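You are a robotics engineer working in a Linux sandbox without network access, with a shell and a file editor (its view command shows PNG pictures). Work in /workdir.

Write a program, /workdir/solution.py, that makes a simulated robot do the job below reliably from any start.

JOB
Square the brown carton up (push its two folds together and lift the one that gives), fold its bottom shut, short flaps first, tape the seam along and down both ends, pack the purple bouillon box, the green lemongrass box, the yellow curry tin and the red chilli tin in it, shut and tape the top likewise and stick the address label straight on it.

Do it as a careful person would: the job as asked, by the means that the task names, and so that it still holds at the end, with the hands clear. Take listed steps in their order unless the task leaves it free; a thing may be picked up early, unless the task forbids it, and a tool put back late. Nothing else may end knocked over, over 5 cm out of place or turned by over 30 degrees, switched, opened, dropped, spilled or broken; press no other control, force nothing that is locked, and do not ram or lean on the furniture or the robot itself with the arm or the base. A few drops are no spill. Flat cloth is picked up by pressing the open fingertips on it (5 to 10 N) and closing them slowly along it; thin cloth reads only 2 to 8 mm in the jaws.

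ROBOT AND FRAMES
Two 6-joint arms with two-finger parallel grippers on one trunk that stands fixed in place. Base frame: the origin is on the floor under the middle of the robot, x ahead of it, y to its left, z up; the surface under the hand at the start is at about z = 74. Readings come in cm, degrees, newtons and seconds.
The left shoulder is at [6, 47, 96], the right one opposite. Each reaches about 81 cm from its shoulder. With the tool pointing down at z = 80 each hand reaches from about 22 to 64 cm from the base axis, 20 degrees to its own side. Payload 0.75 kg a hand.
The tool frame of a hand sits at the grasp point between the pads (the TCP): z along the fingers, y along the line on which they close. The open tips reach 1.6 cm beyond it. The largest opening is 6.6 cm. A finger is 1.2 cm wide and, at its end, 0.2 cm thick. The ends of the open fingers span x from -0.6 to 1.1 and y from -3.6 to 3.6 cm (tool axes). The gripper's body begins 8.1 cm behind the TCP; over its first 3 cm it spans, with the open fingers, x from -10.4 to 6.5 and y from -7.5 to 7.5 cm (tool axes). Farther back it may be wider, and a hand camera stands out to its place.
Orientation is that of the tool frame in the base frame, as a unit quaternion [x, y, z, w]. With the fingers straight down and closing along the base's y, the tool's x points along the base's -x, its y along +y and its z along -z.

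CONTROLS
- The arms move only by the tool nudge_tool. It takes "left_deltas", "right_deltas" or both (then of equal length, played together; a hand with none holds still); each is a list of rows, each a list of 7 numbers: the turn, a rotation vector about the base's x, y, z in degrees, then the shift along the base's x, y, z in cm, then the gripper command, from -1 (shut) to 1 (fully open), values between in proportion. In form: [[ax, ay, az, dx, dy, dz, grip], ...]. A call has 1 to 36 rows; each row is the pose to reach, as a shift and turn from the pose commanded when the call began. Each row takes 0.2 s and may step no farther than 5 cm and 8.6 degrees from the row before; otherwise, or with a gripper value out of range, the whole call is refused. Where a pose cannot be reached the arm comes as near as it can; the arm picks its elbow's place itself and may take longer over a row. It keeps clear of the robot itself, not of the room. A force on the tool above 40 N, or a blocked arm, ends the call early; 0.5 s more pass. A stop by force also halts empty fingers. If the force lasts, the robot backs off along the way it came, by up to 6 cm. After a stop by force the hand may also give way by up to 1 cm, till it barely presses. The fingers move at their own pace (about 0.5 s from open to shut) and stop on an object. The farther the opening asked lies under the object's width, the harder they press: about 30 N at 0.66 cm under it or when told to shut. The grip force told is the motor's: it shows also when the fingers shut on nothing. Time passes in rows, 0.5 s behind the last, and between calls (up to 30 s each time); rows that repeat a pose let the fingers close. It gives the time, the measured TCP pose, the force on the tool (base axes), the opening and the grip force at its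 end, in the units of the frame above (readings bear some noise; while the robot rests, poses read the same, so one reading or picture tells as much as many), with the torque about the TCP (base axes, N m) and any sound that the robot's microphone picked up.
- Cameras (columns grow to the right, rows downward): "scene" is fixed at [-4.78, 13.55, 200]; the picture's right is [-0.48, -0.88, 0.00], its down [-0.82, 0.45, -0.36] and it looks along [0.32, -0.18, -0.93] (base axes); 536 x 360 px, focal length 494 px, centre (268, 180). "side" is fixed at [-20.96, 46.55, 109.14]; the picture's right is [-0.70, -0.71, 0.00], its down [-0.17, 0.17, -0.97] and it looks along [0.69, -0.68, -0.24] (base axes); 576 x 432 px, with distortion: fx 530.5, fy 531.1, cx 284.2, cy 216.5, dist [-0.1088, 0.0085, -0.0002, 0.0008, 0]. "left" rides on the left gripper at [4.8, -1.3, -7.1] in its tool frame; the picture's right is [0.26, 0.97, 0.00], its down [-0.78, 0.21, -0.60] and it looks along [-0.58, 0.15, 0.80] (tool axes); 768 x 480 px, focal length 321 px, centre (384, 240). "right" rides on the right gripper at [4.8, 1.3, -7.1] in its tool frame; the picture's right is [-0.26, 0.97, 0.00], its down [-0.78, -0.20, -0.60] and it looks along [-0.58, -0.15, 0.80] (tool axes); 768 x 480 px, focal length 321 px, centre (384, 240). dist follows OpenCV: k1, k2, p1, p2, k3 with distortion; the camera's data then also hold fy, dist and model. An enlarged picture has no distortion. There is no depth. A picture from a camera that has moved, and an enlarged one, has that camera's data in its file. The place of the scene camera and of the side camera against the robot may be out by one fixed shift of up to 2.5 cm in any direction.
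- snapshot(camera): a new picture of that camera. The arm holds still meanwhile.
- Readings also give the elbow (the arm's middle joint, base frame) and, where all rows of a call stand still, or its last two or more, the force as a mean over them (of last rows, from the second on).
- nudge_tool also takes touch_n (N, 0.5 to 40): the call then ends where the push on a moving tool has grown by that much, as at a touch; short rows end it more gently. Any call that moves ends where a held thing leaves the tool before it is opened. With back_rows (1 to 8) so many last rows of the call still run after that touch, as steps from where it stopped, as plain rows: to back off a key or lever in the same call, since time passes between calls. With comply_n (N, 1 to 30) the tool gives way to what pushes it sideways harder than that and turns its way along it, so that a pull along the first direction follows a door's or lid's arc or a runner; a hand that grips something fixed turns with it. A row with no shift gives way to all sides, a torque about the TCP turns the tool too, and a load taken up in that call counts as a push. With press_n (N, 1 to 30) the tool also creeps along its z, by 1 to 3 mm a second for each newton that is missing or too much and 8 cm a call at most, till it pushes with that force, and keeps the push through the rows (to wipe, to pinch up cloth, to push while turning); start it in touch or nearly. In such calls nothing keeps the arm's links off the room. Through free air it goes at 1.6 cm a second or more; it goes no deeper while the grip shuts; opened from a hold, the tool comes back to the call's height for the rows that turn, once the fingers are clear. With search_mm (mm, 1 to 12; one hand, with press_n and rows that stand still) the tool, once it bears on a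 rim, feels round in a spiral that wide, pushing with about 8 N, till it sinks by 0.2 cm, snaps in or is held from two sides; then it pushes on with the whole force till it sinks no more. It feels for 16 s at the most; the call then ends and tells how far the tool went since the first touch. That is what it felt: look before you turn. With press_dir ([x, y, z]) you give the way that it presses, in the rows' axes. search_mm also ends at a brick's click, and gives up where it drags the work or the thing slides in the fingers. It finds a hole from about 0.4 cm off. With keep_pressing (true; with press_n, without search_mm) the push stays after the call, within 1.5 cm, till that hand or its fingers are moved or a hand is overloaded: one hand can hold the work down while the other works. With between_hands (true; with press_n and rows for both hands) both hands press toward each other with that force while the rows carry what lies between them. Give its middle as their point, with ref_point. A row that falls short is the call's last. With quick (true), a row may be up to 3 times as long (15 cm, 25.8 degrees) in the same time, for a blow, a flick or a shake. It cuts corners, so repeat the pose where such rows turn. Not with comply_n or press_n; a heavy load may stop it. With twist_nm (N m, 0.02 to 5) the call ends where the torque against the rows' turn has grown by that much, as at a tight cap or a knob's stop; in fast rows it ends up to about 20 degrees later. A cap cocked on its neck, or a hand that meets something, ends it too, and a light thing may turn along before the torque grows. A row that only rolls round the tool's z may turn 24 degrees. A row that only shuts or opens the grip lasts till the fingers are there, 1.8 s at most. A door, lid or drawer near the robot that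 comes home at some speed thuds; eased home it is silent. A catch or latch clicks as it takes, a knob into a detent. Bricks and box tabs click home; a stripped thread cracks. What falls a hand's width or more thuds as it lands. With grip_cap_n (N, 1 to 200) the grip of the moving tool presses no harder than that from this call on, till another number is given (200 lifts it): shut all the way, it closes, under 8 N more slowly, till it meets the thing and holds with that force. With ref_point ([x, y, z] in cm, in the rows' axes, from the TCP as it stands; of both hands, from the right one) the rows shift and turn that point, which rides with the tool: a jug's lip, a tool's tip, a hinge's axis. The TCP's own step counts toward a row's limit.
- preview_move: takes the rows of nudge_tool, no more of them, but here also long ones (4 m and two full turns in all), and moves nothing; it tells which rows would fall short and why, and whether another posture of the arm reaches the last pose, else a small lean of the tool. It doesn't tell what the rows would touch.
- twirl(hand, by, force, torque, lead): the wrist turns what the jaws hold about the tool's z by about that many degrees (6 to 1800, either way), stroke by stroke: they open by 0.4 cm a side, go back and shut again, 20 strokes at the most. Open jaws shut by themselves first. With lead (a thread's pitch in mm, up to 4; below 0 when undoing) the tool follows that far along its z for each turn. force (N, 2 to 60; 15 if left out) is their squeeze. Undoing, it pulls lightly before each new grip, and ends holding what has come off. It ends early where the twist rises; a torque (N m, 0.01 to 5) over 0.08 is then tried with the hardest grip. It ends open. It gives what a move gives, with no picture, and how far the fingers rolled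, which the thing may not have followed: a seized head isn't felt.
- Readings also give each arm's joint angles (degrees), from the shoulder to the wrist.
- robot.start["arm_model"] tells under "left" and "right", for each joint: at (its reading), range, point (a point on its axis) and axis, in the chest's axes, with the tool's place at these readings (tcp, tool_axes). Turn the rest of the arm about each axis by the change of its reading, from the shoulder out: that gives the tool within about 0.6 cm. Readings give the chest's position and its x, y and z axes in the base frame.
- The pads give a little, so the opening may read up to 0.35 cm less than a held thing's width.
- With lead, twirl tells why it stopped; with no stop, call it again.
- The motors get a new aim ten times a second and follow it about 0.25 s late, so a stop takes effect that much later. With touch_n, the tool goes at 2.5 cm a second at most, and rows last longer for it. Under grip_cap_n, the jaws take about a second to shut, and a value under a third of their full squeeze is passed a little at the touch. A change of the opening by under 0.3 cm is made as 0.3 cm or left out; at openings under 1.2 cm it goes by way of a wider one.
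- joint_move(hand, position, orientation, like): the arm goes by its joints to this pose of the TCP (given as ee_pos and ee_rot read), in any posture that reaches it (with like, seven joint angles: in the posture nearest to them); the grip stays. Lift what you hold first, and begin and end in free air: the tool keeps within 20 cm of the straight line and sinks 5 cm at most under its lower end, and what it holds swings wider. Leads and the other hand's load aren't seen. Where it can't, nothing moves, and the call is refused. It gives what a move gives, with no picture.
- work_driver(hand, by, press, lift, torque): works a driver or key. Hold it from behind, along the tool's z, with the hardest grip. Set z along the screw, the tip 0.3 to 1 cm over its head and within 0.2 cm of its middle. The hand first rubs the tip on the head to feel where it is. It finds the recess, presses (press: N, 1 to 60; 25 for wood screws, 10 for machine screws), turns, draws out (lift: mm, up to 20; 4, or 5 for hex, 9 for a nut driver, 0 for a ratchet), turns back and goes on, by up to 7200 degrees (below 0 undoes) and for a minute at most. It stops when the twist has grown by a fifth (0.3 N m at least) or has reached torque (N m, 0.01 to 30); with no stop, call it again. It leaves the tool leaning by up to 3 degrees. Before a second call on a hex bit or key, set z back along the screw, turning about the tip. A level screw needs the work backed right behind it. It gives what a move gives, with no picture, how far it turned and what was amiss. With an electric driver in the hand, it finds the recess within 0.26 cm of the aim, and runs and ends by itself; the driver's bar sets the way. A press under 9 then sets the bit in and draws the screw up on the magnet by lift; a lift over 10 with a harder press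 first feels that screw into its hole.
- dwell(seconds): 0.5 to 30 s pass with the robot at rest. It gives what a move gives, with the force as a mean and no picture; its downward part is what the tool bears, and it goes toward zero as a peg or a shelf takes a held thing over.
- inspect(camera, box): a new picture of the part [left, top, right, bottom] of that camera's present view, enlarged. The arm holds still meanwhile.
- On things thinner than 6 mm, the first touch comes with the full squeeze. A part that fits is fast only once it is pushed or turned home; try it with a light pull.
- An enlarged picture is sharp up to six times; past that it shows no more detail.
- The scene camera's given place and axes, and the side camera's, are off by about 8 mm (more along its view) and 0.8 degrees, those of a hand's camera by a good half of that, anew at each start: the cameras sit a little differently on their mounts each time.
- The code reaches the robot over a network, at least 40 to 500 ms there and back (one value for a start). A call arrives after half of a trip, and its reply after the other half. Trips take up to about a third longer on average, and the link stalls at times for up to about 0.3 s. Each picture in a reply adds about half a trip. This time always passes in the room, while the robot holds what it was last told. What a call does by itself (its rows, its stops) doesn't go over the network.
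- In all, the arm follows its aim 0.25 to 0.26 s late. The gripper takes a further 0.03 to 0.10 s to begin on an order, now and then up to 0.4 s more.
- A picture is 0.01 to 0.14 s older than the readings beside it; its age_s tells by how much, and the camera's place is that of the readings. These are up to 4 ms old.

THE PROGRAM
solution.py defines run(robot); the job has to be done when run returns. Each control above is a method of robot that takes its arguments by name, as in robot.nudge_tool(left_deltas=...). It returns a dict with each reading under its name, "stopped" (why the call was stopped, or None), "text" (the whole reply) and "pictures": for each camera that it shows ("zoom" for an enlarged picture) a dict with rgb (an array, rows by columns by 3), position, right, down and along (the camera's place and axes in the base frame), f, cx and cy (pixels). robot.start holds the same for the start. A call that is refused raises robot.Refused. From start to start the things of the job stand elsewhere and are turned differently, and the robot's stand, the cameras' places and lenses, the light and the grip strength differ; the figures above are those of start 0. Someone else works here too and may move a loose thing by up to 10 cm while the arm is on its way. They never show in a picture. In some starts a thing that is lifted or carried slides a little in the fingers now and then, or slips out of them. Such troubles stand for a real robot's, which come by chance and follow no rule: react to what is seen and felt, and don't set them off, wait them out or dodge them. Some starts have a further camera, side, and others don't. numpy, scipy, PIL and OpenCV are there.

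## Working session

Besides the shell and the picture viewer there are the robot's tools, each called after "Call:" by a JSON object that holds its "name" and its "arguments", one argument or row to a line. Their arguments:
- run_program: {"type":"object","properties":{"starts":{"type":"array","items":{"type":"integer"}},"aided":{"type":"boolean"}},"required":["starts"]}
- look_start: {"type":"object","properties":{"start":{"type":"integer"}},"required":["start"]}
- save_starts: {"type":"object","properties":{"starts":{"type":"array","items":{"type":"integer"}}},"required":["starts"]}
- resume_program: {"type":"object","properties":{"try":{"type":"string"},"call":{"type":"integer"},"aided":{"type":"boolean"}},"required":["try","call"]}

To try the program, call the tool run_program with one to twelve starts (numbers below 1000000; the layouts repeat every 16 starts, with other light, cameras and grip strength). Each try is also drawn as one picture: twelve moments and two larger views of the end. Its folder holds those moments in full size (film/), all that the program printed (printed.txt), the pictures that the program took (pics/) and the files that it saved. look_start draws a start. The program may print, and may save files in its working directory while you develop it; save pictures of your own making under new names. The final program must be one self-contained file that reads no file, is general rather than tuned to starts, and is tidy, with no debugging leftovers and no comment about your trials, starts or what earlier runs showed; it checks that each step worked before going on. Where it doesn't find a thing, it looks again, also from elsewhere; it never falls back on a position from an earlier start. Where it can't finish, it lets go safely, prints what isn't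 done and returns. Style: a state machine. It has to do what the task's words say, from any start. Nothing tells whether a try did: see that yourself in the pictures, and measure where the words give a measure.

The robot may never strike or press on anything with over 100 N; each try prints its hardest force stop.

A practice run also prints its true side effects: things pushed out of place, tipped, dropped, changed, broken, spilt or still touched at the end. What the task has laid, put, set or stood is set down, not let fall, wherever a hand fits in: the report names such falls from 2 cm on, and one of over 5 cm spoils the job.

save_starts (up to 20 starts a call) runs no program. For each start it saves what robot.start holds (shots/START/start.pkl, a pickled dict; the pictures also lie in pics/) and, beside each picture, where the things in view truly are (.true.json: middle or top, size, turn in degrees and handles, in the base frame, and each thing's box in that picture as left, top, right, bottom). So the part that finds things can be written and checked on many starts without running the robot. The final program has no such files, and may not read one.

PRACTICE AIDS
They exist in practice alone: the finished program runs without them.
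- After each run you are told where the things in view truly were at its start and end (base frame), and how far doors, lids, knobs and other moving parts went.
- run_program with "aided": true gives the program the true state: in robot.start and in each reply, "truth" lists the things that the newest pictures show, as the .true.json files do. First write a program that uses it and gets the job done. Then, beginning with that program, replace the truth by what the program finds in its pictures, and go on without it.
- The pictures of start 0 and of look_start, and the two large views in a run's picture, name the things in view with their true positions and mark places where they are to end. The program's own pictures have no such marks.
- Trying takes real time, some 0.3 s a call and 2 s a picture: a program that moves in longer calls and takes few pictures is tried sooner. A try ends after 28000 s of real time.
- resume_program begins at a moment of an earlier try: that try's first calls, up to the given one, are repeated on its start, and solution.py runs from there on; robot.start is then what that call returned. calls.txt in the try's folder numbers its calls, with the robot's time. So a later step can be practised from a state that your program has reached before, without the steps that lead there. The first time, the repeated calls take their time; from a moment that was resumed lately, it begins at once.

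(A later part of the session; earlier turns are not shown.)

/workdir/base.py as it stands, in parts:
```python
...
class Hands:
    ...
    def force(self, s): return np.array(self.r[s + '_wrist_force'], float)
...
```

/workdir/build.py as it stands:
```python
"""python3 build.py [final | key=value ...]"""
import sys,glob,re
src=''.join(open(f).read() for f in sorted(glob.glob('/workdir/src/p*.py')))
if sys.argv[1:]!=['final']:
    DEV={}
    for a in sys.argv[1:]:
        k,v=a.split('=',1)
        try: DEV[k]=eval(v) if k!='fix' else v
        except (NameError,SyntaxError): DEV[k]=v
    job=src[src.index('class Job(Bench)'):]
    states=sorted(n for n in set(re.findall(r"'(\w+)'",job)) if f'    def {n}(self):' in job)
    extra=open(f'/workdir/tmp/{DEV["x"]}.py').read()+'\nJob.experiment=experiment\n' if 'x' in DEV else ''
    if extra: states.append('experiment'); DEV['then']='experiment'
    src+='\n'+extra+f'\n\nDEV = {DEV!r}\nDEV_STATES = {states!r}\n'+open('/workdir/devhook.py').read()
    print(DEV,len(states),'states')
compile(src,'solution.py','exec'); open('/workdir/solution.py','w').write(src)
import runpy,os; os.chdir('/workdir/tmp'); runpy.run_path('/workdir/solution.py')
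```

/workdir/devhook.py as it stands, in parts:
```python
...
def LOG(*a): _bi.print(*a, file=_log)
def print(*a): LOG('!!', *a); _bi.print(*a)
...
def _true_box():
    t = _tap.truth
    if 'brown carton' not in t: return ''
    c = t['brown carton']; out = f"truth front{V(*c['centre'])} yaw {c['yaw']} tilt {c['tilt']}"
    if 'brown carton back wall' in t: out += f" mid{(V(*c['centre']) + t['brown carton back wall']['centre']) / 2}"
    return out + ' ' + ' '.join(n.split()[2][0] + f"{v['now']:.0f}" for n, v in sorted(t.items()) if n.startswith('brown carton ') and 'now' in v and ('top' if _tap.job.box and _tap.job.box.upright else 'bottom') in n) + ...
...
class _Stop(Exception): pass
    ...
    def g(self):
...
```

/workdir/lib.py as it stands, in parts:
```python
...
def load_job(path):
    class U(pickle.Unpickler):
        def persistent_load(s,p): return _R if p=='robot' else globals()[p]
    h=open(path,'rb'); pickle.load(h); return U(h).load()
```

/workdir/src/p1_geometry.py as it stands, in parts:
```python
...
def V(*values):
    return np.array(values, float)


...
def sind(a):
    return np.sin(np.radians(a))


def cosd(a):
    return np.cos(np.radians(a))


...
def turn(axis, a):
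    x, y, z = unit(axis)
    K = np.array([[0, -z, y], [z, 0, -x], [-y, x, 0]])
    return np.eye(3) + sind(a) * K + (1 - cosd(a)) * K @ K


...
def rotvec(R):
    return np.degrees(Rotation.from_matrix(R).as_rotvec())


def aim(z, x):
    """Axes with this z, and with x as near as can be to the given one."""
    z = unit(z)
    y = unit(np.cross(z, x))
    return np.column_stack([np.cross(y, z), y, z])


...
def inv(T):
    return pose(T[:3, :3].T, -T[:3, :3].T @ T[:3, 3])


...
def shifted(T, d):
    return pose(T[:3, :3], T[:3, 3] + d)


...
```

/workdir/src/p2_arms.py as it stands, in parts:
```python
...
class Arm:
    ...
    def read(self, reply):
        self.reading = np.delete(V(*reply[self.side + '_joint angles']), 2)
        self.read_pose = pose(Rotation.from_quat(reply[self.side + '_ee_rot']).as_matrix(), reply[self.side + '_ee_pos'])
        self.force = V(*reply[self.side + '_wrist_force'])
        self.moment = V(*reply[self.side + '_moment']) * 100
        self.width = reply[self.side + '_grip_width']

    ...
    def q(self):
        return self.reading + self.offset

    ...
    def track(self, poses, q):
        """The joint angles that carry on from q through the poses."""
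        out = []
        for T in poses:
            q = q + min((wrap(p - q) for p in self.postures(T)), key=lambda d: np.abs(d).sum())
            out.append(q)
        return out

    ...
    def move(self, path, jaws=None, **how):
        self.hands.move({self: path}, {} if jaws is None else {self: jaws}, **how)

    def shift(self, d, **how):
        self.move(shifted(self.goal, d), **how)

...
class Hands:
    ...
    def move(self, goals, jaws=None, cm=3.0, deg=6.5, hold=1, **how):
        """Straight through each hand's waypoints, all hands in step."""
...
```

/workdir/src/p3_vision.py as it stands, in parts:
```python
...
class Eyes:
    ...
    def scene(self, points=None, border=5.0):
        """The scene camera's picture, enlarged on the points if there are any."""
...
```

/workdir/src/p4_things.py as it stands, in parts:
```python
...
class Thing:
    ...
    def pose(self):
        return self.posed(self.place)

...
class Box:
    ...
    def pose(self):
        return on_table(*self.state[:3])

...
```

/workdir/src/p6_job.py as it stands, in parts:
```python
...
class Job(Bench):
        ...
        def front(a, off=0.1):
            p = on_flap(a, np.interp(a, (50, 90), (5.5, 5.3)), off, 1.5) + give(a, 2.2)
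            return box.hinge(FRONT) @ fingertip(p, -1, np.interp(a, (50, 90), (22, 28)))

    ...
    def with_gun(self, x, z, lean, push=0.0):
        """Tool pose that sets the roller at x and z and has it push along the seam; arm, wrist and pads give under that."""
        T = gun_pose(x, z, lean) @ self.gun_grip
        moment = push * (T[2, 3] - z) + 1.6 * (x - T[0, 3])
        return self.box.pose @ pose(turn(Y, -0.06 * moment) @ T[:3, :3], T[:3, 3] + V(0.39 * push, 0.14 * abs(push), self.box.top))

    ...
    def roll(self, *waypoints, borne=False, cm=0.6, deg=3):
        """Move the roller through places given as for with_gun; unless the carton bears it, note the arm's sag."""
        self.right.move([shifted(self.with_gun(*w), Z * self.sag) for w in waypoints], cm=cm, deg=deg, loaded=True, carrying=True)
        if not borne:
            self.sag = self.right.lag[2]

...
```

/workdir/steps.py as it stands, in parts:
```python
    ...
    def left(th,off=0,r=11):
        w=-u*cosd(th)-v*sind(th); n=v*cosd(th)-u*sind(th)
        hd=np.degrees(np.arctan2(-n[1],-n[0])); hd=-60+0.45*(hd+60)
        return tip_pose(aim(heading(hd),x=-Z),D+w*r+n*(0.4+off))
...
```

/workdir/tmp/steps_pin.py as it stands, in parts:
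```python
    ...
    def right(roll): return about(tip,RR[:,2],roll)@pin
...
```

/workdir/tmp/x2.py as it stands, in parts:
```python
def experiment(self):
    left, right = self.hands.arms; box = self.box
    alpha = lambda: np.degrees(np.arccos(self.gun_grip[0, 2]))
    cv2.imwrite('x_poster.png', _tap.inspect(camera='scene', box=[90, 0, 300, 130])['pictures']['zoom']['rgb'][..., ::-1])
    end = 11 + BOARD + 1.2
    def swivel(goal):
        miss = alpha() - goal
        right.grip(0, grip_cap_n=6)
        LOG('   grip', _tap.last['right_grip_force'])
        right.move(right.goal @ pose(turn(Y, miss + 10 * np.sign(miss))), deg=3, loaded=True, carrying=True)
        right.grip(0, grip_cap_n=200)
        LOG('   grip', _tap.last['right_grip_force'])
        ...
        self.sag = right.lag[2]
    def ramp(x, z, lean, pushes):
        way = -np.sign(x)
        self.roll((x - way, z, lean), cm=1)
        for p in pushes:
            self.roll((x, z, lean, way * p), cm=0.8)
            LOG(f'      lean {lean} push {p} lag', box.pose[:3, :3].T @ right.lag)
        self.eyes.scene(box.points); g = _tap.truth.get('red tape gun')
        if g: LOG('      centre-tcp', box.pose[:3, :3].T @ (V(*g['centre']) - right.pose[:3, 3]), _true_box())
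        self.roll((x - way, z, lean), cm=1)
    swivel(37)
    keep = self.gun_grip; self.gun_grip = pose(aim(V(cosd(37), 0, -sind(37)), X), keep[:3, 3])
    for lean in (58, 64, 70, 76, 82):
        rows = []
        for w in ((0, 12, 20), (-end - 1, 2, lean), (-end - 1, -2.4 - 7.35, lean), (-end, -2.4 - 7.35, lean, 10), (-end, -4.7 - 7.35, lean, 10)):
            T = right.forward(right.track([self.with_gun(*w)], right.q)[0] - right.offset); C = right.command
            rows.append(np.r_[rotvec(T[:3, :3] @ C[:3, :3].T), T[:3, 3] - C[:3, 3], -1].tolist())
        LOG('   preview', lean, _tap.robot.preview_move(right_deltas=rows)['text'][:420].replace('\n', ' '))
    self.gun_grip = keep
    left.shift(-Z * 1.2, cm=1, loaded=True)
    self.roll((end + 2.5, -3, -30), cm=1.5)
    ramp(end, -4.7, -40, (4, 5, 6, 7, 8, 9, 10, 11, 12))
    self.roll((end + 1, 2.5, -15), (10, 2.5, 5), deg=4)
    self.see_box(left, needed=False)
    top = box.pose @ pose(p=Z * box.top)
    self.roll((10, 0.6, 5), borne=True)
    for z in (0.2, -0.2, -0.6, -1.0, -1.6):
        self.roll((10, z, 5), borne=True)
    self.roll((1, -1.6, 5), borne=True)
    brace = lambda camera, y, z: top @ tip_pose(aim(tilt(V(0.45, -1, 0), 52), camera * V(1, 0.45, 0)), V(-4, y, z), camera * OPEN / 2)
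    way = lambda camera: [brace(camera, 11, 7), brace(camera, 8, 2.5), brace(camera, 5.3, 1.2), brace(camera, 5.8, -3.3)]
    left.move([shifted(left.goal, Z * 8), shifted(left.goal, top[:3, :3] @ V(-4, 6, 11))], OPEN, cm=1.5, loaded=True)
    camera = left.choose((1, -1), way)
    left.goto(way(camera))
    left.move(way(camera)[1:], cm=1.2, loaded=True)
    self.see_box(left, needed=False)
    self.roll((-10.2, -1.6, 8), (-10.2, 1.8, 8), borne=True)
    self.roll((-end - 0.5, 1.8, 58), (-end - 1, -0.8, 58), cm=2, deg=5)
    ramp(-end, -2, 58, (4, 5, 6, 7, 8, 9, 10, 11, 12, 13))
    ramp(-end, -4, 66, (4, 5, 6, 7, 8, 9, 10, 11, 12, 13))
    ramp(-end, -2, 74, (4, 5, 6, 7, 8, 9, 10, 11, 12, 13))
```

View /workdir/runs/094_start36/x_poster.png

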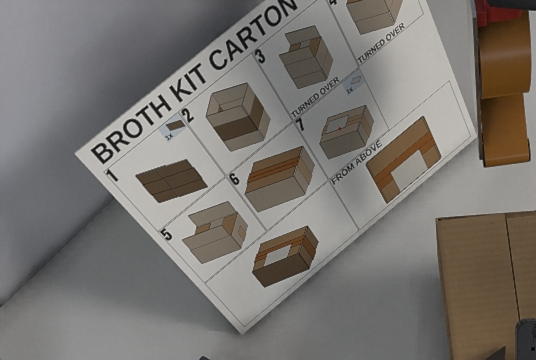

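```bash
cd /workdir && cat > tmp/k2.py <<'EOF'
import sys; sys.path.insert(0,'/workdir')
from lib import *
import glob
fs=sorted(glob.glob(f'/workdir/runs/093_start36/job_*_tape.pkl'),key=lambda p:float(p.split('job_')[1].split('_')[0]))
fs=[f for f in fs if 'check' not in f]
end=12.55
for f in fs[:2]:
    job=load_job(f); r=job.right; G=job.gun_grip
    print(job.box.state[:3].round(1))
    for yaw in (-40,-46,-53):
      job.box.state[2]=yaw
      for alpha in (42,36,30):
        job.gun_grip=pose(aim(V(cosd(alpha),0,-sind(alpha)),X),V(-6.5,-2.6,-0.9))
        out=[]
        for x,z,lean,push in ((18,2.5,-5,0),(end+2.5,-4,-20,0),(end+2.5,-4,-30,0),(end+1,-4.7,-30,0),(end,-4.7,-30,-4),(end,-4.7,-30,-10),(end+1,-4.7,-40,0),(end,-4.7,-40,-4),(-end-1,-1,58,0),(-end,-4.7,58,10),(-end-1,-2.4,66,0),(-end,-4.7,66,10),(-15,2.5,42,0)):
            T=job.with_gun(x,z,lean,push); q=r.track([T],r.q)[0]-r.offset
            out.append(f'{lean}p{abs(push)}:{q[2]:.0f}')
        print(yaw,alpha,' '.join(out))
EOF
python3 tmp/k2.py; grep -h "STOP" runs/09[0-3]*/log.txt | cut -c1-200 | head -20; cp runs/094_start36/x_poster.png tmp/p.png; python3 -c "
import cv2;i=cv2.imread('/workdir/tmp/p.png')[10:300,160:460];cv2.imwrite('/workdir/tmp/m.png',cv2.resize(i,None,fx=3.2,fy=3.2,interpolation=cv2.INTER_CUBIC))"
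```

```text
[ 40.4 -16.1 -39.9]
-40 42 -5p0:56 -20p0:61 -30p0:48 -30p0:56 -30p4:61 -30p10:63 -40p0:42 -40p4:50 58p0:75 58p10:86 66p0:73 66p10:83 42p0:72
-40 36 -5p0:45 -20p0:52 -30p0:35 -30p0:45 -30p4:51 -30p10:54 -40p0:22 -40p4:37 58p0:67 58p10:79 66p0:65 66p10:76 42p0:64
-40 30 -5p0:30 -20p0:41 -30p0:14 -30p0:29 -30p4:38 -30p10:42 -40p0:14 -40p4:14 58p0:59 58p10:72 66p0:56 66p10:68 42p0:54
-46 42 -5p0:65 -20p0:73 -30p0:64 -30p0:69 -30p4:73 -30p10:75 -40p0:61 -40p4:66 58p0:60 58p10:74 66p0:57 66p10:70 42p0:58
-46 36 -5p0:57 -20p0:65 -30p0:55 -30p0:61 -30p4:65 -30p10:67 -40p0:51 -40p4:57 58p0:50 58p10:66 66p0:46 66p10:61 42p0:48
-46 30 -5p0:47 -20p0:56 -30p0:44 -30p0:52 -30p4:56 -30p10:58 -40p0:38 -40p4:46 58p0:36 58p10:56 66p0:29 66p10:51 42p0:33
-53 42 -5p0:75 -20p0:84 -30p0:78 -30p0:82 -30p4:85 -30p10:86 -40p0:77 -40p4:80 58p0:34 58p10:57 66p0:23 66p10:50 42p0:36
-53 36 -5p0:68 -20p0:77 -30p0:71 -30p0:75 -30p4:78 -30p10:80 -40p0:69 -40p4:73 58p0:14 58p10:45 66p0:14 66p10:37 42p0:14
-53 30 -5p0:59 -20p0:70 -30p0:63 -30p0:68 -30p4:71 -30p10:72 -40p0:61 -40p4:66 58p0:14 58p10:28 66p0:14 66p10:14 42p0:14
[ 41.7 -14.8 -46.3]
-40 42 -5p0:68 -20p0:68 -30p0:54 -30p0:60 -30p4:65 -30p10:67 -40p0:45 -40p4:52 58p0:77 58p10:85 66p0:73 66p10:80 42p0:79
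-40 36 -5p0:60 -20p0:60 -30p0:43 -30p0:51 -30p4:56 -30p10:58 -40p0:29 -40p4:40 58p0:70 58p10:78 66p0:65 66p10:73 42p0:72
-40 30 -5p0:51 -20p0:51 -30p0:27 -30p0:39 -30p4:46 -30p10:48 -40p0:14 -40p4:16 58p0:61 58p10:71 66p0:55 66p10:65 42p0:64
-46 42 -5p0:77 -20p0:79 -30p0:69 -30p0:74 -30p4:77 -30p10:78 -40p0:63 -40p4:68 58p0:62 58p10:72 66p0:55 66p10:66 42p0:67
-46 36 -5p0:70 -20p0:72 -30p0:61 -30p0:66 -30p4:70 -30p10:71 -40p0:54 -40p4:60 58p0:52 58p10:64 66p0:44 66p10:57 42p0:58
-46 30 -5p0:62 -20p0:65 -30p0:52 -30p0:58 -30p4:62 -30p10:63 -40p0:43 -40p4:50 58p0:39 58p10:55 66p0:25 66p10:46 42p0:47
-53 42 -5p0:86 -20p0:90 -30p0:83 -30p0:87 -30p4:89 -30p10:90 -40p0:80 -40p4:83 58p0:36 58p10:54 66p0:14 66p10:44 42p0:47
-53 36 -5p0:80 -20p0:84 -30p0:77 -30p0:80 -30p4:83 -30p10:84 -40p0:73 -40p4:76 58p0:14 58p10:42 66p0:14 66p10:25 42p0:32
-53 30 -5p0:73 -20p0:78 -30p0:69 -30p0:74 -30p4:76 -30p10:77 -40p0:65 -40p4:69 58p0:14 58p10:19 66p0:14 66p10:14 42p0:14
89 94s take:1137<make_room:1365 nudge L4 tip[44.3 1.1 77.9] lag[1.2 1.2 -2.6] a3 F[-5 5 4] w6.54 STOP stopped in row 4 (left hand): the force on the tool passed its limit at 40 N (the readings are fro
169 229s short_flaps:1536 nudge L28 tip[31.6 -9.1 86.9] lag[0 0.2 -0.3] a1 F[-2 3 2] w2.46 STOP stopped in row 26 (left hand): the held thing left the tool; the commanded pose is now the measured one
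114 138s take:1145<make_room:1365 nudge L4 tip[42.5 2.7 80.5] lag[0.1 -0.2 0.4] a1 F[5 -4 0] w0.00 STOP stopped in row 4 (left hand): the held thing left the tool; the commanded pose is now the measur
290 380s short_flaps:1536 nudge L28 tip[32.3 -8.6 88.2] lag[-0.3 0.6 -1.6] a2 F[2 -2 1] w2.53 STOP stopped in row 25 (left hand): the held thing left the tool; the commanded pose is now the measured o
291 383s short_flaps:1536 nudge L10 tip[32.5 -8.8 89 ] lag[-0.4 0.7 -2.3] a3 F[-0 -2 2] w2.53 STOP stopped in row 7 (left hand): the held thing left the tool; the commanded pose is now the measured on
292 385s short_flaps:1536 nudge L10 tip[32.6 -8.6 89.2] lag[-0.5 0.6 -2.5] a3 F[1 0 2] w2.51 STOP stopped in row 8 (left hand): the held thing left the tool; the commanded pose is now the measured one
316 426s short_flaps:1536 nudge L28 tip[32.7 -9.1 87.7] lag[0.1 0.5 -1.1] a1 F[-1 -1 2] w2.44 STOP stopped in row 25 (left hand): the held thing left the tool; the commanded pose is now the measured o
317 429s short_flaps:1536 nudge L8 tip[33.1 -9.4 88.3] lag[-0.2 0.7 -1.6] a2 F[0 -0 -0] w2.35 STOP stopped in row 6 (left hand): the held thing left the tool; the commanded pose is now the measured on
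318 431s short_flaps:1536 nudge L8 tip[33.1 -9.2 88.6] lag[-0.3 0.5 -2 ] a3 F[0 -0 -0] w2.35 STOP stopped in row 6 (left hand): the held thing left the tool; the commanded pose is now the measured one
389 536s fetch_gun:1632 nudge R36 tip[36.6 -52.5 86.2] lag[10.2 5.5 28.4] a136 F[2 -0 1] w0.00 STOP stopped in row 4 (right hand): the held thing left the tool; the commanded pose is now the measured 
```

View /workdir/tmp/m.png

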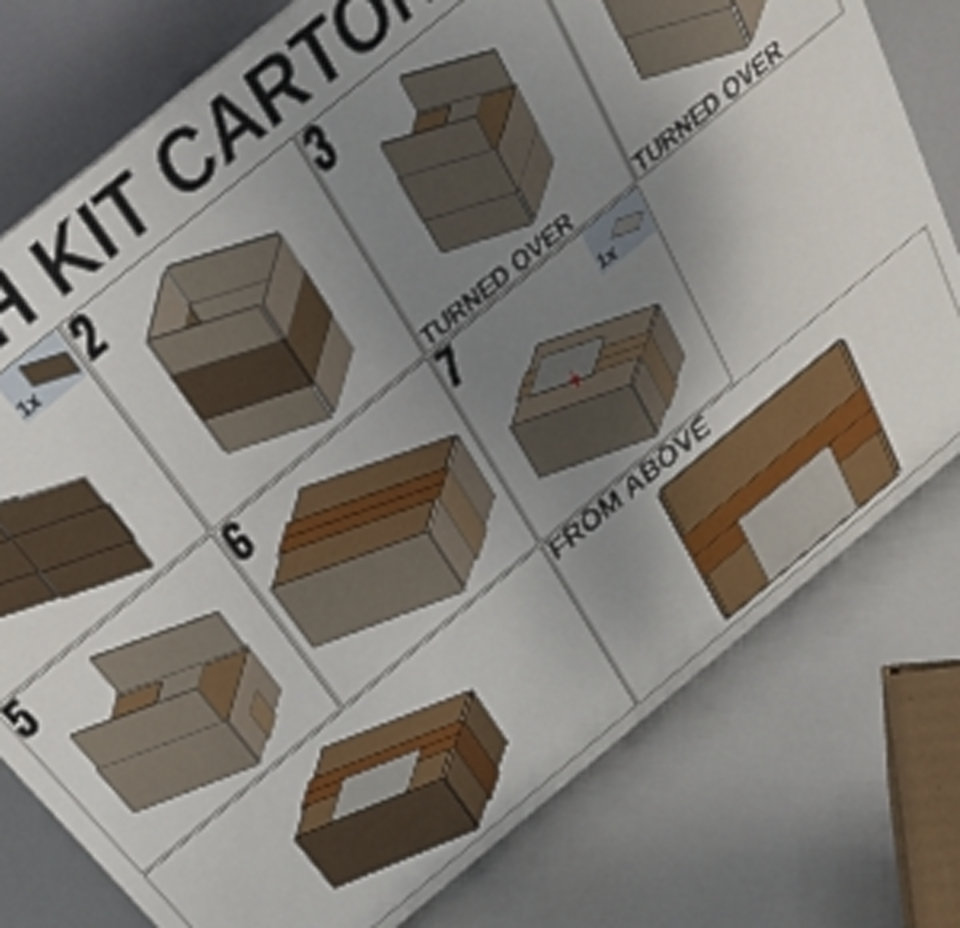

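```bash
cd /workdir
python3 - <<'EOF'
s=open('/workdir/tmp/x2.py').read()
a=s.index("    keep = self.gun_grip"); b=s.index("    left.shift(-Z * 1.2")
prev=s[a:b]; s=s[:a]+s[b:]
prev=prev.replace("(0, 12, 20), (-end - 1, 2, lean), ","(-end - 1, -1, lean), ")
s=s.replace("    ramp(-end, -2, 58,",prev+"    ramp(-end, -2, 58,")
s=s.replace("self.roll((end + 2.5, -3, -30), cm=1.5)","self.roll((end + 2, -3, -20), cm=1.5)").replace("ramp(end, -4.7, -40,","ramp(end, -4.7, -28,")
s=s.replace("    cv2.imwrite('x_poster.png'","    #cv2.imwrite('x_poster.png'")
open('/workdir/tmp/x2.py','w').write(s)
EOF
python3 build.py src=093_start36 call=223 state=tape x=x2 troubles=0
```

```text
{'src': '093_start36', 'call': 223, 'state': 'tape', 'x': 'x2', 'troubles': 0, 'then': 'experiment'} 19 states
```

Call:
{"name": "resume_program", "arguments": {
  "try": "093_start36",
  "call": 223,
  "aided": true
}}

```text
start 36: the program ran to its end; ended at 574 s after 85 calls; force stops 0; side effects: kit carton back bottom is still touched; kit gun is still touched; picture: runs/095_start36/film.png
truly, at the start (base frame, cm): brown carton middle [38.2, -7.2, 74.2], turned -80.0 degrees; purple bouillon box middle [37.1, 15.9, 75.6], turned -93.0 degrees; brown carton inside top [33.8, -8.0, 81.8], turned -80.0 degrees; green lemongrass box middle [35.2, 26.6, 75.7], turned -9.0 degrees; yellow curry tin middle [47.3, 11.6, 75.9], turned 154.0 degrees; red chilli tin middle [47.1, 21.9, 75.8], turned 43.0 degrees; address label middle [57.5, 16.6, 81.5], turned -80.0 degrees; blue toothpick holder middle [31.2, 38.5, 76.9], turned -90.0 degrees; black pepper shaker middle [38.4, 41.5, 76.8], turned -90.0 degrees; label feeder middle [60.1, 17.0, 77.7], turned -80.0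 degrees; brown carton left bottom flap middle [29.2, -5.3, 74.8], turned to 0.0 degrees (shut 90.0, open 0.0); brown carton front bottom flap middle [29.4, -8.8, 74.2], turned to 0.0 degrees (shut 90.0, open 0.0); brown carton left wall middle [37.5, -3.8, 74.8], turned to 2.0 degrees (shut 90.0, open 0.0); small sherry glass middle [31.2, 45.5, 76.8], turned -90.0 degrees; brown carton left top flap middle [45.9, -2.3, 74.8], turned to 0.0 degrees (shut 90.0, open 0.0); white salt shaker middle [38.4, 49.0, 76.8], turned -90.0 degrees
truly, at the end (base frame, cm): brown carton middle [36.6, -19.5, 86.6], turned -33.0 degrees; purple bouillon box middle [37.1, 15.9, 75.6], turned -93.0 degrees; brown carton inside top [40.8, -13.1, 91.1], turned -33.0 degrees; green lemongrass box middle [35.2, 26.6, 75.7], turned -9.0 degrees; yellow curry tin middle [47.3, 11.6, 75.9], turned 154.0 degrees; red chilli tin middle [47.1, 21.9, 75.8], turned 43.0 degrees; address label middle [57.5, 16.6, 81.5], turned -80.0 degrees; brown carton back wall middle [45.4, -6.9, 86.6], turned to 92.4 degrees (shut 90.0, open 0.0); brown carton back bottom flap middle [43.4, -10.1, 91.7], turned to 90.4 degrees (shut 90.0, open 0.0); brown carton left bottom flap middle [34.7, -9.4, 91.1], turned to 92.8 degrees (shut 90.0, open 0.0); red tape gun middle [16.9, 1.3, 97.4], turned -50.0 degrees; brown carton left wall middle [31.6, -7.2, 86.6], turned to 87.6 degrees (shut 90.0, open 0.0); brown carton front bottom flap middle [38.7, -16.3, 91.7], turned to 90.2 degrees (shut 90.0, open 0.0); brown carton back top flap middle [45.2, -7.3, 77.8], turned to 6.2 degrees (shut 90.0, open 0.0); brown carton right bottom flap middle [47.3, -17.1, 90.9], turned to 95.4 degrees (shut 90.0, open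 0.0); brown carton left top flap middle [31.6, -7.2, 78.1], turned to -0.0 degrees (shut 90.0, open 0.0)
truly, parts that move: brown carton left bottom flap turns from 90 (shut) to 0 (open) degrees: 0 at the start, 0 to 92.9 on the way, 92.8 at the end; brown carton front bottom flap turns from 90 (shut) to 0 (open) degrees: 0 at the start, 0 to 90.4 on the way, 90.2 at the end; brown carton left wall turns from 90 (shut) to 0 (open) degrees: 2 at the start, 2 to 87.6 on the way, 87.6 at the end; brown carton left top flap turns from 90 (shut) to 0 (open) degrees: 0 at the start, 0 to 0 on the way, -0 at the end; brown carton back bottom flap turns from 90 (shut) to 0 (open) degrees: 90.5 at the start, 90.4 to 90.5 on the way, 90.4 at the end; brown carton back wall turns from 90 (shut) to 0 (open) degrees: 92.6 at the start, 92.4 to 92.6 on the way, 92.4 at the end; brown carton right bottom flap turns from 90 (shut) to 0 (open) degrees: 95.4 at the start, 95.4 to 95.4 on the way, 95.4 at the end; brown carton right wall turns from 90 (shut) to 0 (open) degrees: 87.4 at the start, 87.4 to 87.4 on the way, 87.4 at the end
The carton is packed, taped and labelled.
```

```bash
cd /workdir && sed -n '18,200p' runs/095_start36/log.txt | grep -v "snaps\|inspe" | sed 's/roll:[0-9]*<experiment:[0-9]* nudge//; s/^\([0-9]*\) [0-9]*s/\1/; s/ lag\[[^]]*\]//; s/truth front.*\] yaw/yaw/' | awk '/^      lean/{printf " <%s %s %s %s %s>", $2,$4,$6,$7,$8; next}{printf "\n%s", $0}' | tr -s ' ' | cut -c1-330
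```

```text
233 experiment:1972 nudge L3 tip[37 -13.6 92.2] a5 F[-2 5 23] w4.51
234 R7 tip[59.5 -30.1 106.3] a1 F[-1 1 -2] w2.16 M[7 -22 -13]
235 R5 tip[60.5 -30.8 103.3] a1 F[-16 0 -8] w2.16 M[1 -28 -11]
236 R5 tip[59.5 -30.7 102.7] a2 F[19 -2 -2] w2.21 M[-22 -94 10] | heard: rip <-28 4 [-1.8 1.2 1.5]>
237 R2 tip[59.5 -30.5 103.5] a3 F[-2 -4 -8] w2.21 M[-5 -117 -9] <-28 5 [-2.1 1.2 1.4]>
238 R2 tip[59.4 -30.4 103.5] a4 F[20 -5 -1] w2.23 M[-23 -119 8] <-28 6 [-2.4 1.3 1.3]>
239 R2 tip[59.3 -30.3 103.1] a4 F[23 -4 -1] w2.28 M[-27 -141 12] <-28 7 [-2.7 1.5 1.6]>
240 R2 tip[59.3 -30.2 103.7] a5 F[3 -6 -9] w2.30 M[-16 -177 -6] <-28 8 [-3. 1.6 1.2]>
241 R2 tip[59 -29.8 103.3] a4 F[21 -5 -2] w2.30 M[-19 -139 23] <-28 9 [-2.9 1.6 1.3]>
242 R2 tip[58.7 -29 103.4] a4 F[22 -4 -1] w2.30 M[-16 -136 20] <-28 10 [-2.6 1.3 1.3]>
243 R2 tip[58.7 -29 103.4] a5 F[20 -4 -3] w2.30 M[-12 -188 -15] <-28 11 [-3. 1.4 1.4]>
244 R2 tip[58.4 -28.5 103.4] a4 F[22 -4 -2] w2.30 M[-18 -162 13] | heard: rip <-28 12 [-2.8 1.4 1.4]>
 centre-tcp [-1.6 -0.4 -6.6] yaw -39.0 tilt 90 mid[ 38.8 -13.2 86.6] b90 f90 l93 r95 sq87
246 R7 tip[60.5 -30.7 103.8] a1 F[-16 -1 -10] w2.21 M[18 -9 -12]
247 R36 tip[49.7 -21.6 113.8] a2 F[11 5 1] w2.19 M[-11 25 4]
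 fit 249_003 card share 0.74 n 348 x[38.4 -13.7 -38.6 87.2 94.6 85.1 94.2 90. 0.1 -1.6 1.8 -0.1] sd 0.04
 yaw -39.0 tilt 90 mid[38.8 -13.2 86.6] b90 f90 l93 r95 sq87
250 R8 tip[47.7 -19.1 112.9] a1 F[6 3 -0] w2.16 M[8 -8 -7] | heard: rip
251 R2 tip[47.7 -19.1 112.9] a0 F[8 5 6] w2.16 M[-32 6 2]
252 R2 tip[47.6 -19.1 112.9] a0 F[7 3 8] w2.16 M[-35 4 0]
253 R2 tip[47.6 -19.1 112.9] a1 F[7 4 10] w2.16 M[-34 5 0]
254 R2 tip[47.6 -19.1 112.9] a2 F[6 2 11] w2.16 M[-37 1 4]
255 R2 tip[47.7 -19.1 112.9] a2 F[6 3 14] w2.16 M[-41 5 3]
256 R16 tip[41.1 -13.9 112.9] a2 F[5 1 14] w2.16 M[-37 -8 8] | heard: rip, rip
257 experiment:1984 nudge L13 tip[37.2 -5.4 98.4] a0 F[5 -12 -0] w6.60
258 experiment:1986 joint L0 tip[44.9 8.8 95.5] q[35 25 78 29 61 4]
259 experiment:1986 joint L0 tip[42.4 -0.4 95.3] q[37 36 69 53 64 3]
260 experiment:1987 nudge L12 tip[39.3 -5.5 88.9] a3 F[-4 8 20] w6.60 | heard: rip
 fit 262_004 card share 0.81 n 314 x[38.2 -14. -38.5 87.4 93.9 81.8 94.8 90. 0.1 -1.6 -2.1 -0.1] sd 0.05
 yaw -39.0 tilt 90 mid[38.5 -13.6 86.6] b90 f90 l93 r95 sq87
263 R28 tip[30.9 -6 113.7] a1 F[-4 -8 -10] w2.16 M[24 13 2] | heard: rip, rip, rip
264 R14 tip[16.5 5.2 103.8] a1 F[1 0 -2] w2.16 M[-7 31 -13]
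 preview 58 every row is in reach
 preview 64 every row is in reach
 preview 70 right hand would fall short: row 4 (row 4: the arm would meet the robot's body; short by 0.9 cm and 0.0 degrees; no clear posture reaches the last pose from here; it does with the tool turned by [-2.0, 12.0, -8.0] degrees about the base axes)
 preview 76 right hand would fall short: row 2, 3, 4 (row 2: the arm would meet the robot's body; short by 0.7 cm and 0.0 degrees; no clear posture reaches the last pose from here; it does with the tool turned by [1.0, 30.0, 4.0] degrees about the base axes)
 preview 82 right hand would fall short: row 2, 3, 4 (row 2: the arm would meet the robot's body; short by 3.5 cm and 0.0 degrees; no clear posture reaches the last pose from here)
265 R3 tip[16.5 5.1 102.4] a1 F[-0 1 -1] w2.16 M[3 24 -15]
266 R5 tip[17.5 4.5 101.9] a2 F[-7 16 -4] w2.19 M[-19 80 -24] | heard: rip <58 4 [1.6 0.8 1.4]>
267 R2 tip[17.6 4.4 102.1] a3 F[-4 8 -7] w2.21 M[-17 111 5] <58 5 [1.8 0.9 1.7]>
268 R2 tip[17.9 4.3 102.4] a3 F[-8 16 -7] w2.23 M[-15 111 -34] <58 6 [1.9 0.9 1.7]>
269 R2 tip[18 4.3 102.6] a3 F[-8 17 -5] w2.28 M[-21 113 -31] <58 7 [2.2 1. 1.5]>
270 R2 tip[18.1 4.2 102.6] a4 F[-8 13 -4] w2.28 M[-17 129 -2] <58 8 [2.5 1.1 1.4]>
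271 R2 tip[18.2 4.3 102.4] a4 F[-9 17 -5] w2.28 M[-20 137 -20] <58 9 [2.8 1.2 1.4]>
272 R2 tip[18.3 4.2 102.4] a5 F[-8 15 -6] w2.30 M[-24 169 -21] <58 10 [3.1 1.4 1.5]>
273 R2 tip[18.4 4.1 102.2] a5 F[-11 18 -6] w2.30 M[-35 170 -27] <58 11 [3.4 1.5 1.8]>
274 R2 tip[18.6 4.2 102.4] a6 F[-10 19 -7] w2.35 M[-17 191 -6] <58 12 [3.6 1.5 1.9]>
275 R2 tip[18.8 4.1 102.7] a6 F[-10 20 -7] w2.42 M[-13 193 -3] <58 13 [3.8 1.6 1.7]>
 centre-tcp [ 6.8 -0.9 -2.3] yaw -36.0 tilt 90 mid[ 40.2 -13.4 86.6] b90 f90 l93 r95 sq88
277 R8 tip[16.6 5.3 103.2] a1 F[2 -10 -5] w2.42 M[12 36 12]
278 R7 tip[15.5 6.2 97.9] a2 F[3 -13 -4] w2.42 M[-2 54 13]
279 R5 tip[17.8 5 97.7] a1 F[-3 15 -8] w2.42 M[-2 37 -17] <66 4 [0.1 0.1 1.6]>
280 R2 tip[18 4.9 98.2] a1 F[-4 16 -7] w2.42 M[-4 61 -19] <66 5 [0.3 0.3 1.6]>
281 R2 tip[17.9 4.9 98.1] a2 F[-4 16 -8] w2.42 M[-15 71 -39] <66 6 [0.7 0.5 1.7]>
282 R2 tip[17.9 4.8 98.1] a2 F[-6 17 -7] w2.42 M[-20 102 -37] <66 7 [1.1 0.7 1.8]>
283 R2 tip[17.8 4.8 98.1] a3 F[-8 16 -8] w2.42 M[-21 112 -46] <66 8 [1.5 0.9 1.8]>
284 R2 tip[17.8 4.7 98.2] a3 F[-6 12 -8] w2.42 M[-22 145 -14] <66 9 [1.9 1. 1.8]>
285 R2 tip[17.8 4.7 98.3] a4 F[-10 18 -8] w2.44 M[-27 148 -47] <66 10 [2.2 1.2 1.8]>
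286 R2 tip[17.8 4.7 98.2] a4 F[-10 16 -8] w2.46 M[-25 157 -43] <66 11 [2.6 1.4 1.8]>
287 R2 tip[17.9 4.7 98.3] a5 F[-9 16 -9] w2.46 M[-30 173 -39] <66 12 [3. 1.5 1.7]>
288 R2 tip[18.2 4.6 98.1] a5 F[-10 15 -8] w2.46 M[-21 162 -52] <66 13 [3. 1.5 1.9]>
 centre-tcp [ 6.9 -1.4 -1.6] yaw -33.0 tilt 90 mid[ 41. -13.2 86.6] b90 f90 l93 r95 sq88
290 R8 tip[15.2 6.2 99.2] a1 F[3 -13 -6] w2.46 M[20 38 19]
291 R4 tip[14.3 6.9 97.5] a1 F[2 -9 -3] w2.46 M[1 47 -14]
292 R5 tip[16.8 5.7 97.1] a1 F[-4 16 -8] w2.46 M[-2 38 -18] <74 4 [0.1 0.2 1.6]>
293 R2 tip[17.2 5.6 97.7] a1 F[-4 15 -8] w2.46 M[3 41 -22] <74 5 [0.1 0.1 1.7]>
294 R2 tip[17.6 5.4 97.9] a1 F[-4 15 -8] w2.46 M[0 41 -25] <74 6 [0. 0.2 1.6]>
295 R2 tip[17.5 5.4 97.8] a1 F[-3 10 -8] w2.46 M[-3 67 2] <74 7 [0.5 0.4 1.6]>
296 R2 tip[17.4 5.4 97.7] a2 F[-6 16 -8] w2.46 M[-13 77 -44] <74 8 [0.9 0.6 1.6]>
297 R2 tip[17.4 5.3 97.8] a2 F[-7 17 -7] w2.46 M[-12 90 -43] <74 9 [1.3 0.9 1.6]>
298 R2 tip[17.4 5.3 97.8] a3 F[-7 13 -9] w2.46 M[-18 116 -20] <74 10 [1.7 1.1 1.6]>
299 R2 tip[17.4 5.3 97.8] a3 F[-9 17 -8] w2.48 M[-13 108 -48] <74 11 [2. 1.2 1.5]>
300 R2 tip[17.4 5.3 97.8] a4 F[-9 18 -8] w2.48 M[-9 114 -44] <74 12 [2.4 1.3 1.5]>
301 R2 tip[17.5 5.3 97.9] a4 F[-9 15 -8] w2.48 M[-13 132 -43] <74 13 [2.8 1.4 1.5]>
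 centre-tcp [ 6.9 -1.5 -0.8] yaw -33.0 tilt 90 mid[ 41. -13.2 86.6] b90 f90 l93 r95 sq88
303 R8 tip[14.3 6.9 98.4] a1 F[3 -13 -4] w2.51 M[17 35 19]
!! The carton is packed, taped and labelled.
end t 574 cpu 2
```

```bash
cd /workdir
python3 - <<'EOF'
s=open('/workdir/tmp/x2.py').read()
a=s.index("    def ramp(")
s=s[:a]+'''    def err():
        B = box.pose[:3, :3]
        return f'lag {B.T @ right.lag} rot {B.T @ rotvec(right.pose[:3, :3] @ right.goal[:3, :3].T)}'
    def go(x, z, lean, push=0, yaw=0, roll=0, cm=0.8):
        T = self.with_gun(x, z, lean, push); P = box.pose @ pose(p=(x, 0, box.top + z))
        right.move(shifted(P @ pose(turn(Z, yaw) @ turn(X, roll)) @ inv(P) @ T, Z * self.sag), cm=cm, deg=3, loaded=True, carrying=True)
        LOG(f'      x {x:.1f} z {z} push {push} yaw {yaw} roll {roll}', err())
    def truth():
        self.eyes.scene(box.points); g = _tap.truth.get('red tape gun')
        if g: LOG('      centre-tcp', box.pose[:3, :3].T @ (V(*g['centre']) - right.pose[:3, 3]), g['yaw'], g['tilt'], _true_box())
    swivel(38)
    left.shift(-Z * 1.2, cm=1, loaded=True)
    self.roll((end + 2, -3, -20), cm=1.5)
    self.roll((end + 1.5, -8, -22), cm=1)
    for p in (0, 1, 2, 3, 4): go(end, -8, -22, -p)
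    z = -8
    for yaw in (5, -5, 10, -10, 15, -15):
        z += 1.2
        go(end + 1.8, z, -22, 0, yaw); go(end, z, -22, -5, yaw); go(end + 1.8, z, -22, 0, yaw)
    truth()
    self.roll((end + 1.5, 2.8, -15), (10, 2.8, 5), deg=4)
    for z in (1.6, 1.2, 0.9, 0.6, 0.3): go(10, z, 5)
    x = 10
    for roll in (4, -4, 8, -8, 12, -12):
        x -= 1.4
        go(x, 2.6, 5, roll=roll); go(x, 0, 5, roll=roll); truth(); go(x, 2.6, 5, roll=roll)
'''
open('/workdir/tmp/x3.py','w').write(s)
EOF
cat > xl.sh <<'EOF'
#!/bin/bash
sed -n "${2:-1},${3:-999}p" runs/$1/log.txt | grep -v "snaps\|inspe" | sed 's/[a-z_]*:[0-9]*<experiment:[0-9]* nudge//; s/^\([0-9]*\) [0-9]*s/\1/; s/ lag\[[^]]*\]//; s/truth front.*\] yaw/yaw/; s/ F\[[^]]*\]//' | awk '/^      /{printf " %s", $0; next}{printf "\n%s", $0}' | tr -s ' ' | cut -c1-330; echo
EOF
chmod +x xl.sh; python3 build.py src=093_start36 call=223 state=tape x=x3 troubles=0
```

```text
{'src': '093_start36', 'call': 223, 'state': 'tape', 'x': 'x3', 'troubles': 0, 'then': 'experiment'} 19 states
```

Call:
{"name": "resume_program", "arguments": {
  "try": "093_start36",
  "call": 223,
  "aided": false
}}

```text
start 36: the program ran to its end; ended at 558 s after 66 calls; force stops 0; side effects: kit carton back bottom is still touched; kit carton front bottom is still touched; kit gun is still touched; picture: runs/096_start36/film.png
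truly, at the start (base frame, cm): brown carton middle [38.2, -7.2, 74.2], turned -80.0 degrees; purple bouillon box middle [37.1, 15.9, 75.6], turned -93.0 degrees; brown carton inside top [33.8, -8.0, 81.8], turned -80.0 degrees; green lemongrass box middle [35.2, 26.6, 75.7], turned -9.0 degrees; yellow curry tin middle [47.3, 11.6, 75.9], turned 154.0 degrees; red chilli tin middle [47.1, 21.9, 75.8], turned 43.0 degrees; address label middle [57.5, 16.6, 81.5], turned -80.0 degrees; blue toothpick holder middle [31.2, 38.5, 76.9], turned -90.0 degrees; black pepper shaker middle [38.4, 41.5, 76.8], turned -90.0 degrees; label feeder middle [60.1, 17.0, 77.7], turned -80.0 degrees; brown carton left bottom flap middle [29.2, -5.3, 74.8], turned to 0.0 degrees (shut 90.0, open 0.0); brown carton front bottom flap middle [29.4, -8.8, 74.2], turned to 0.0 degrees (shut 90.0, open 0.0); brown carton left wall middle [37.5, -3.8, 74.8], turned to 2.0 degrees (shut 90.0, open 0.0); small sherry glass middle [31.2, 45.5, 76.8], turned -90.0 degrees; brown carton left top flap middle [45.9, -2.3, 74.8], turned to 0.0 degrees (shut 90.0, open 0.0); white salt shaker middle [38.4, 49.0, 76.8], turned -90.0 degrees
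truly, at the end (base frame, cm): purple bouillon box middle [37.1, 15.9, 75.6], turned -93.0 degrees; brown carton inside top [40.8, -15.1, 91.1], turned -40.0 degrees; green lemongrass box middle [35.2, 26.6, 75.7], turned -9.0 degrees; yellow curry tin middle [47.3, 11.6, 75.9], turned 154.0 degrees; red chilli tin middle [47.1, 21.9, 75.8], turned 43.0 degrees; address label middle [57.5, 16.6, 81.5], turned -80.0 degrees; brown carton left bottom flap middle [35.3, -10.7, 91.1], turned to 92.8 degrees (shut 90.0, open 0.0); brown carton front bottom flap middle [38.4, -18.0, 91.7], turned to 90.4 degrees (shut 90.0, open 0.0); brown carton back bottom flap middle [43.8, -12.5, 91.7], turned to 90.5 degrees (shut 90.0, open 0.0); brown carton left wall middle [32.5, -8.1, 86.6], turned to 87.4 degrees (shut 90.0, open 0.0); red tape gun middle [46.0, -16.5, 108.3], turned -111.0 degrees; brown carton back wall middle [46.3, -9.6, 86.6], turned to 92.6 degrees (shut 90.0, open 0.0); brown carton right bottom flap middle [46.9, -19.9, 90.9], turned to 96.9 degrees (shut 90.0, open 0.0); brown carton left top flap middle [32.5, -8.1, 78.1], turned to -0.0 degrees (shut 90.0, open 0.0); brown carton right wall middle [49.7, -22.5, 86.6], turned to 87.4 degrees (shut 90.0, open 0.0); brown carton back top flap middle [46.0, -9.9, 77.8], turned to 5.3 degrees (shut 90.0, open 0.0)
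truly, parts that move: brown carton left bottom flap turns from 90 (shut) to 0 (open) degrees: 0 at the start, 0 to 92.9 on the way, 92.8 at the end; brown carton front bottom flap turns from 90 (shut) to 0 (open) degrees: 0 at the start, 0 to 90.4 on the way, 90.4 at the end; brown carton left wall turns from 90 (shut) to 0 (open) degrees: 2 at the start, 2 to 87.4 on the way, 87.4 at the end; brown carton left top flap turns from 90 (shut) to 0 (open) degrees: 0 at the start, 0 to 0 on the way, -0 at the end; brown carton back bottom flap turns from 90 (shut) to 0 (open) degrees: 90.5 at the start, 90.5 to 90.5 on the way, 90.5 at the end; brown carton back wall turns from 90 (shut) to 0 (open) degrees: 92.6 at the start, 92.6 to 92.6 on the way, 92.6 at the end; brown carton right bottom flap turns from 90 (shut) to 0 (open) degrees: 95.4 at the start, 95.4 to 96.9 on the way, 96.9 at the end; brown carton right wall turns from 90 (shut) to 0 (open) degrees: 87.4 at the start, 87.4 to 87.4 on the way, 87.4 at the end
The carton is packed, taped and labelled.
```

```bash
cd /workdir && ./xl.sh 096_start36 17 | sed 's/ tip\[[^]]*\] a[0-9]*//' | grep -v "push 0 yaw -\?[0-9][0-9]* roll 0 .*NOTHING" | awk '!(/push 0 yaw -?[1-9]/ || /z 2.6/)' | cut -c1-200
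```

```text
 alpha 36.347965936504444 [-6.5 -2.7 -0.8]
233 experiment:1973 nudge L3 w4.51
234 R7 w2.16 M[3 -19 -10]
235 R7 w2.16 M[-17 -5 10]
236 R3 w2.16 M[-1 -22 6] x 12.5 z -8 push 0 yaw 0 roll 0 lag [-0.6 0.5 1.4] rot [-1.4 -0. 0.3]
237 R2 w2.16 M[-6 -68 -4] x 12.5 z -8 push -1 yaw 0 roll 0 lag [-0.9 0.7 1.5] rot [-1.4 -1.1 0.4]
238 R2 w2.16 M[3 -83 -3] x 12.5 z -8 push -2 yaw 0 roll 0 lag [-1.2 0.8 1.4] rot [-1.1 -1.9 0.6]
239 R2 w2.19 M[-13 -95 -1] x 12.5 z -8 push -3 yaw 0 roll 0 lag [-1.5 0.9 1.3] rot [-0.9 -2.4 0.6]
240 R2 w2.21 M[-11 -113 3] x 12.5 z -8 push -4 yaw 0 roll 0 lag [-1.7 1. 1.3] rot [-0.7 -2.9 0.8]
242 R6 w2.25 M[-29 -100 12] x 12.5 z -6.8 push -5 yaw 5 roll 0 lag [-2.1 1.2 1.5] rot [-0.9 -2.5 -0. ]
245 R6 w2.23 M[-27 -107 15] x 12.5 z -5.6 push -5 yaw -5 roll 0 lag [-1.9 1.1 1.4] rot [-1.1 -3.1 0.6]
248 R6 w2.25 M[-31 -104 16] | heard: rip x 12.5 z -4.3999999999999995 push -5 yaw 10 roll 0 lag [-2.4 1.1 1.6] rot [-1.1 -2.3 -0.7]
251 R6 w2.23 M[-34 -95 14] | heard: rip x 12.5 z -3.1999999999999993 push -5 yaw -10 roll 0 lag [-1.9 1.2 1.3] rot [-1.4 -2.8 0.3]
254 R6 w2.28 M[10 -134 -3] x 12.5 z -1.9999999999999993 push -5 yaw 15 roll 0 lag [-2.5 1.1 1.1] rot [ 0.2 -3. -0.3]
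257 R6 w2.23 M[-36 -89 6] | heard: rip x 12.5 z -0.7999999999999994 push -5 yaw -15 roll 0 lag [-1.9 1.1 1.3] rot [-1.5 -2.4 0.1]
260 R30 w2.16 M[-14 20 4]
261 R3 w2.16 M[-23 20 -1] | heard: rip x 10.0 z 1.6 push 0 yaw 0 roll 0 lag [0. 0.1 0.8] rot [-1.1 0.8 -0.4]
262 R2 w2.16 M[-31 15 -2] x 10.0 z 1.2 push 0 yaw 0 roll 0 lag [0. 0.1 0.4] rot [-0.6 0.6 -0.5]
263 R2 w2.16 M[-32 18 2] x 10.0 z 0.9 push 0 yaw 0 roll 0 lag [0. 0.1 0.1] rot [-0.1 0.5 -0.4]
264 R2 w2.16 M[-32 13 0] x 10.0 z 0.6 push 0 yaw 0 roll 0 lag [ 0. 0.2 -0.2] rot [ 0.2 0.2 -0.5]
265 R2 w2.16 M[-36 9 1] x 10.0 z 0.3 push 0 yaw 0 roll 0 lag [ 0.1 0.3 -0.5] rot [ 0.5 -0. -0.2]
267 R5 w2.16 M[-30 25 -1] | heard: rip x 8.6 z 0 push 0 yaw 0 roll 4 lag [ 0.2 0.1 -0.8] rot [ 0.9 0.2 -0.3]
271 R5 w2.16 M[-37 25 2] | heard: rip x 7.2 z 0 push 0 yaw 0 roll -4 lag [ 0.1 0.2 -0.8] rot [ 0.8 0.2 -0.3]
275 R5 w2.16 M[-26 20 5] x 5.8 z 0 push 0 yaw 0 roll 8 lag [ 0.1 0.3 -0.7] rot [ 1.1 0.4 -0.9]
279 R5 w2.16 M[-39 30 3] | heard: rip x 4.4 z 0 push 0 yaw 0 roll -8 lag [ 0.3 0.3 -0.9] rot [ 1. -0. -0.]
283 R5 w2.16 M[-21 19 -1] | heard: rip x 3.0 z 0 push 0 yaw 0 roll 12 lag [ 0.2 0.3 -0.8] rot [ 1.1 0.5 -0.7]
287 R5 w2.16 M[-41 9 -1] | heard: rip x 1.6 z 0 push 0 yaw 0 roll -12 lag [ 0.1 0.3 -1. ] rot [ 1. -0.2 -0.2]
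!! The carton is packed, taped and labelled.
end t 557 cpu 1
```

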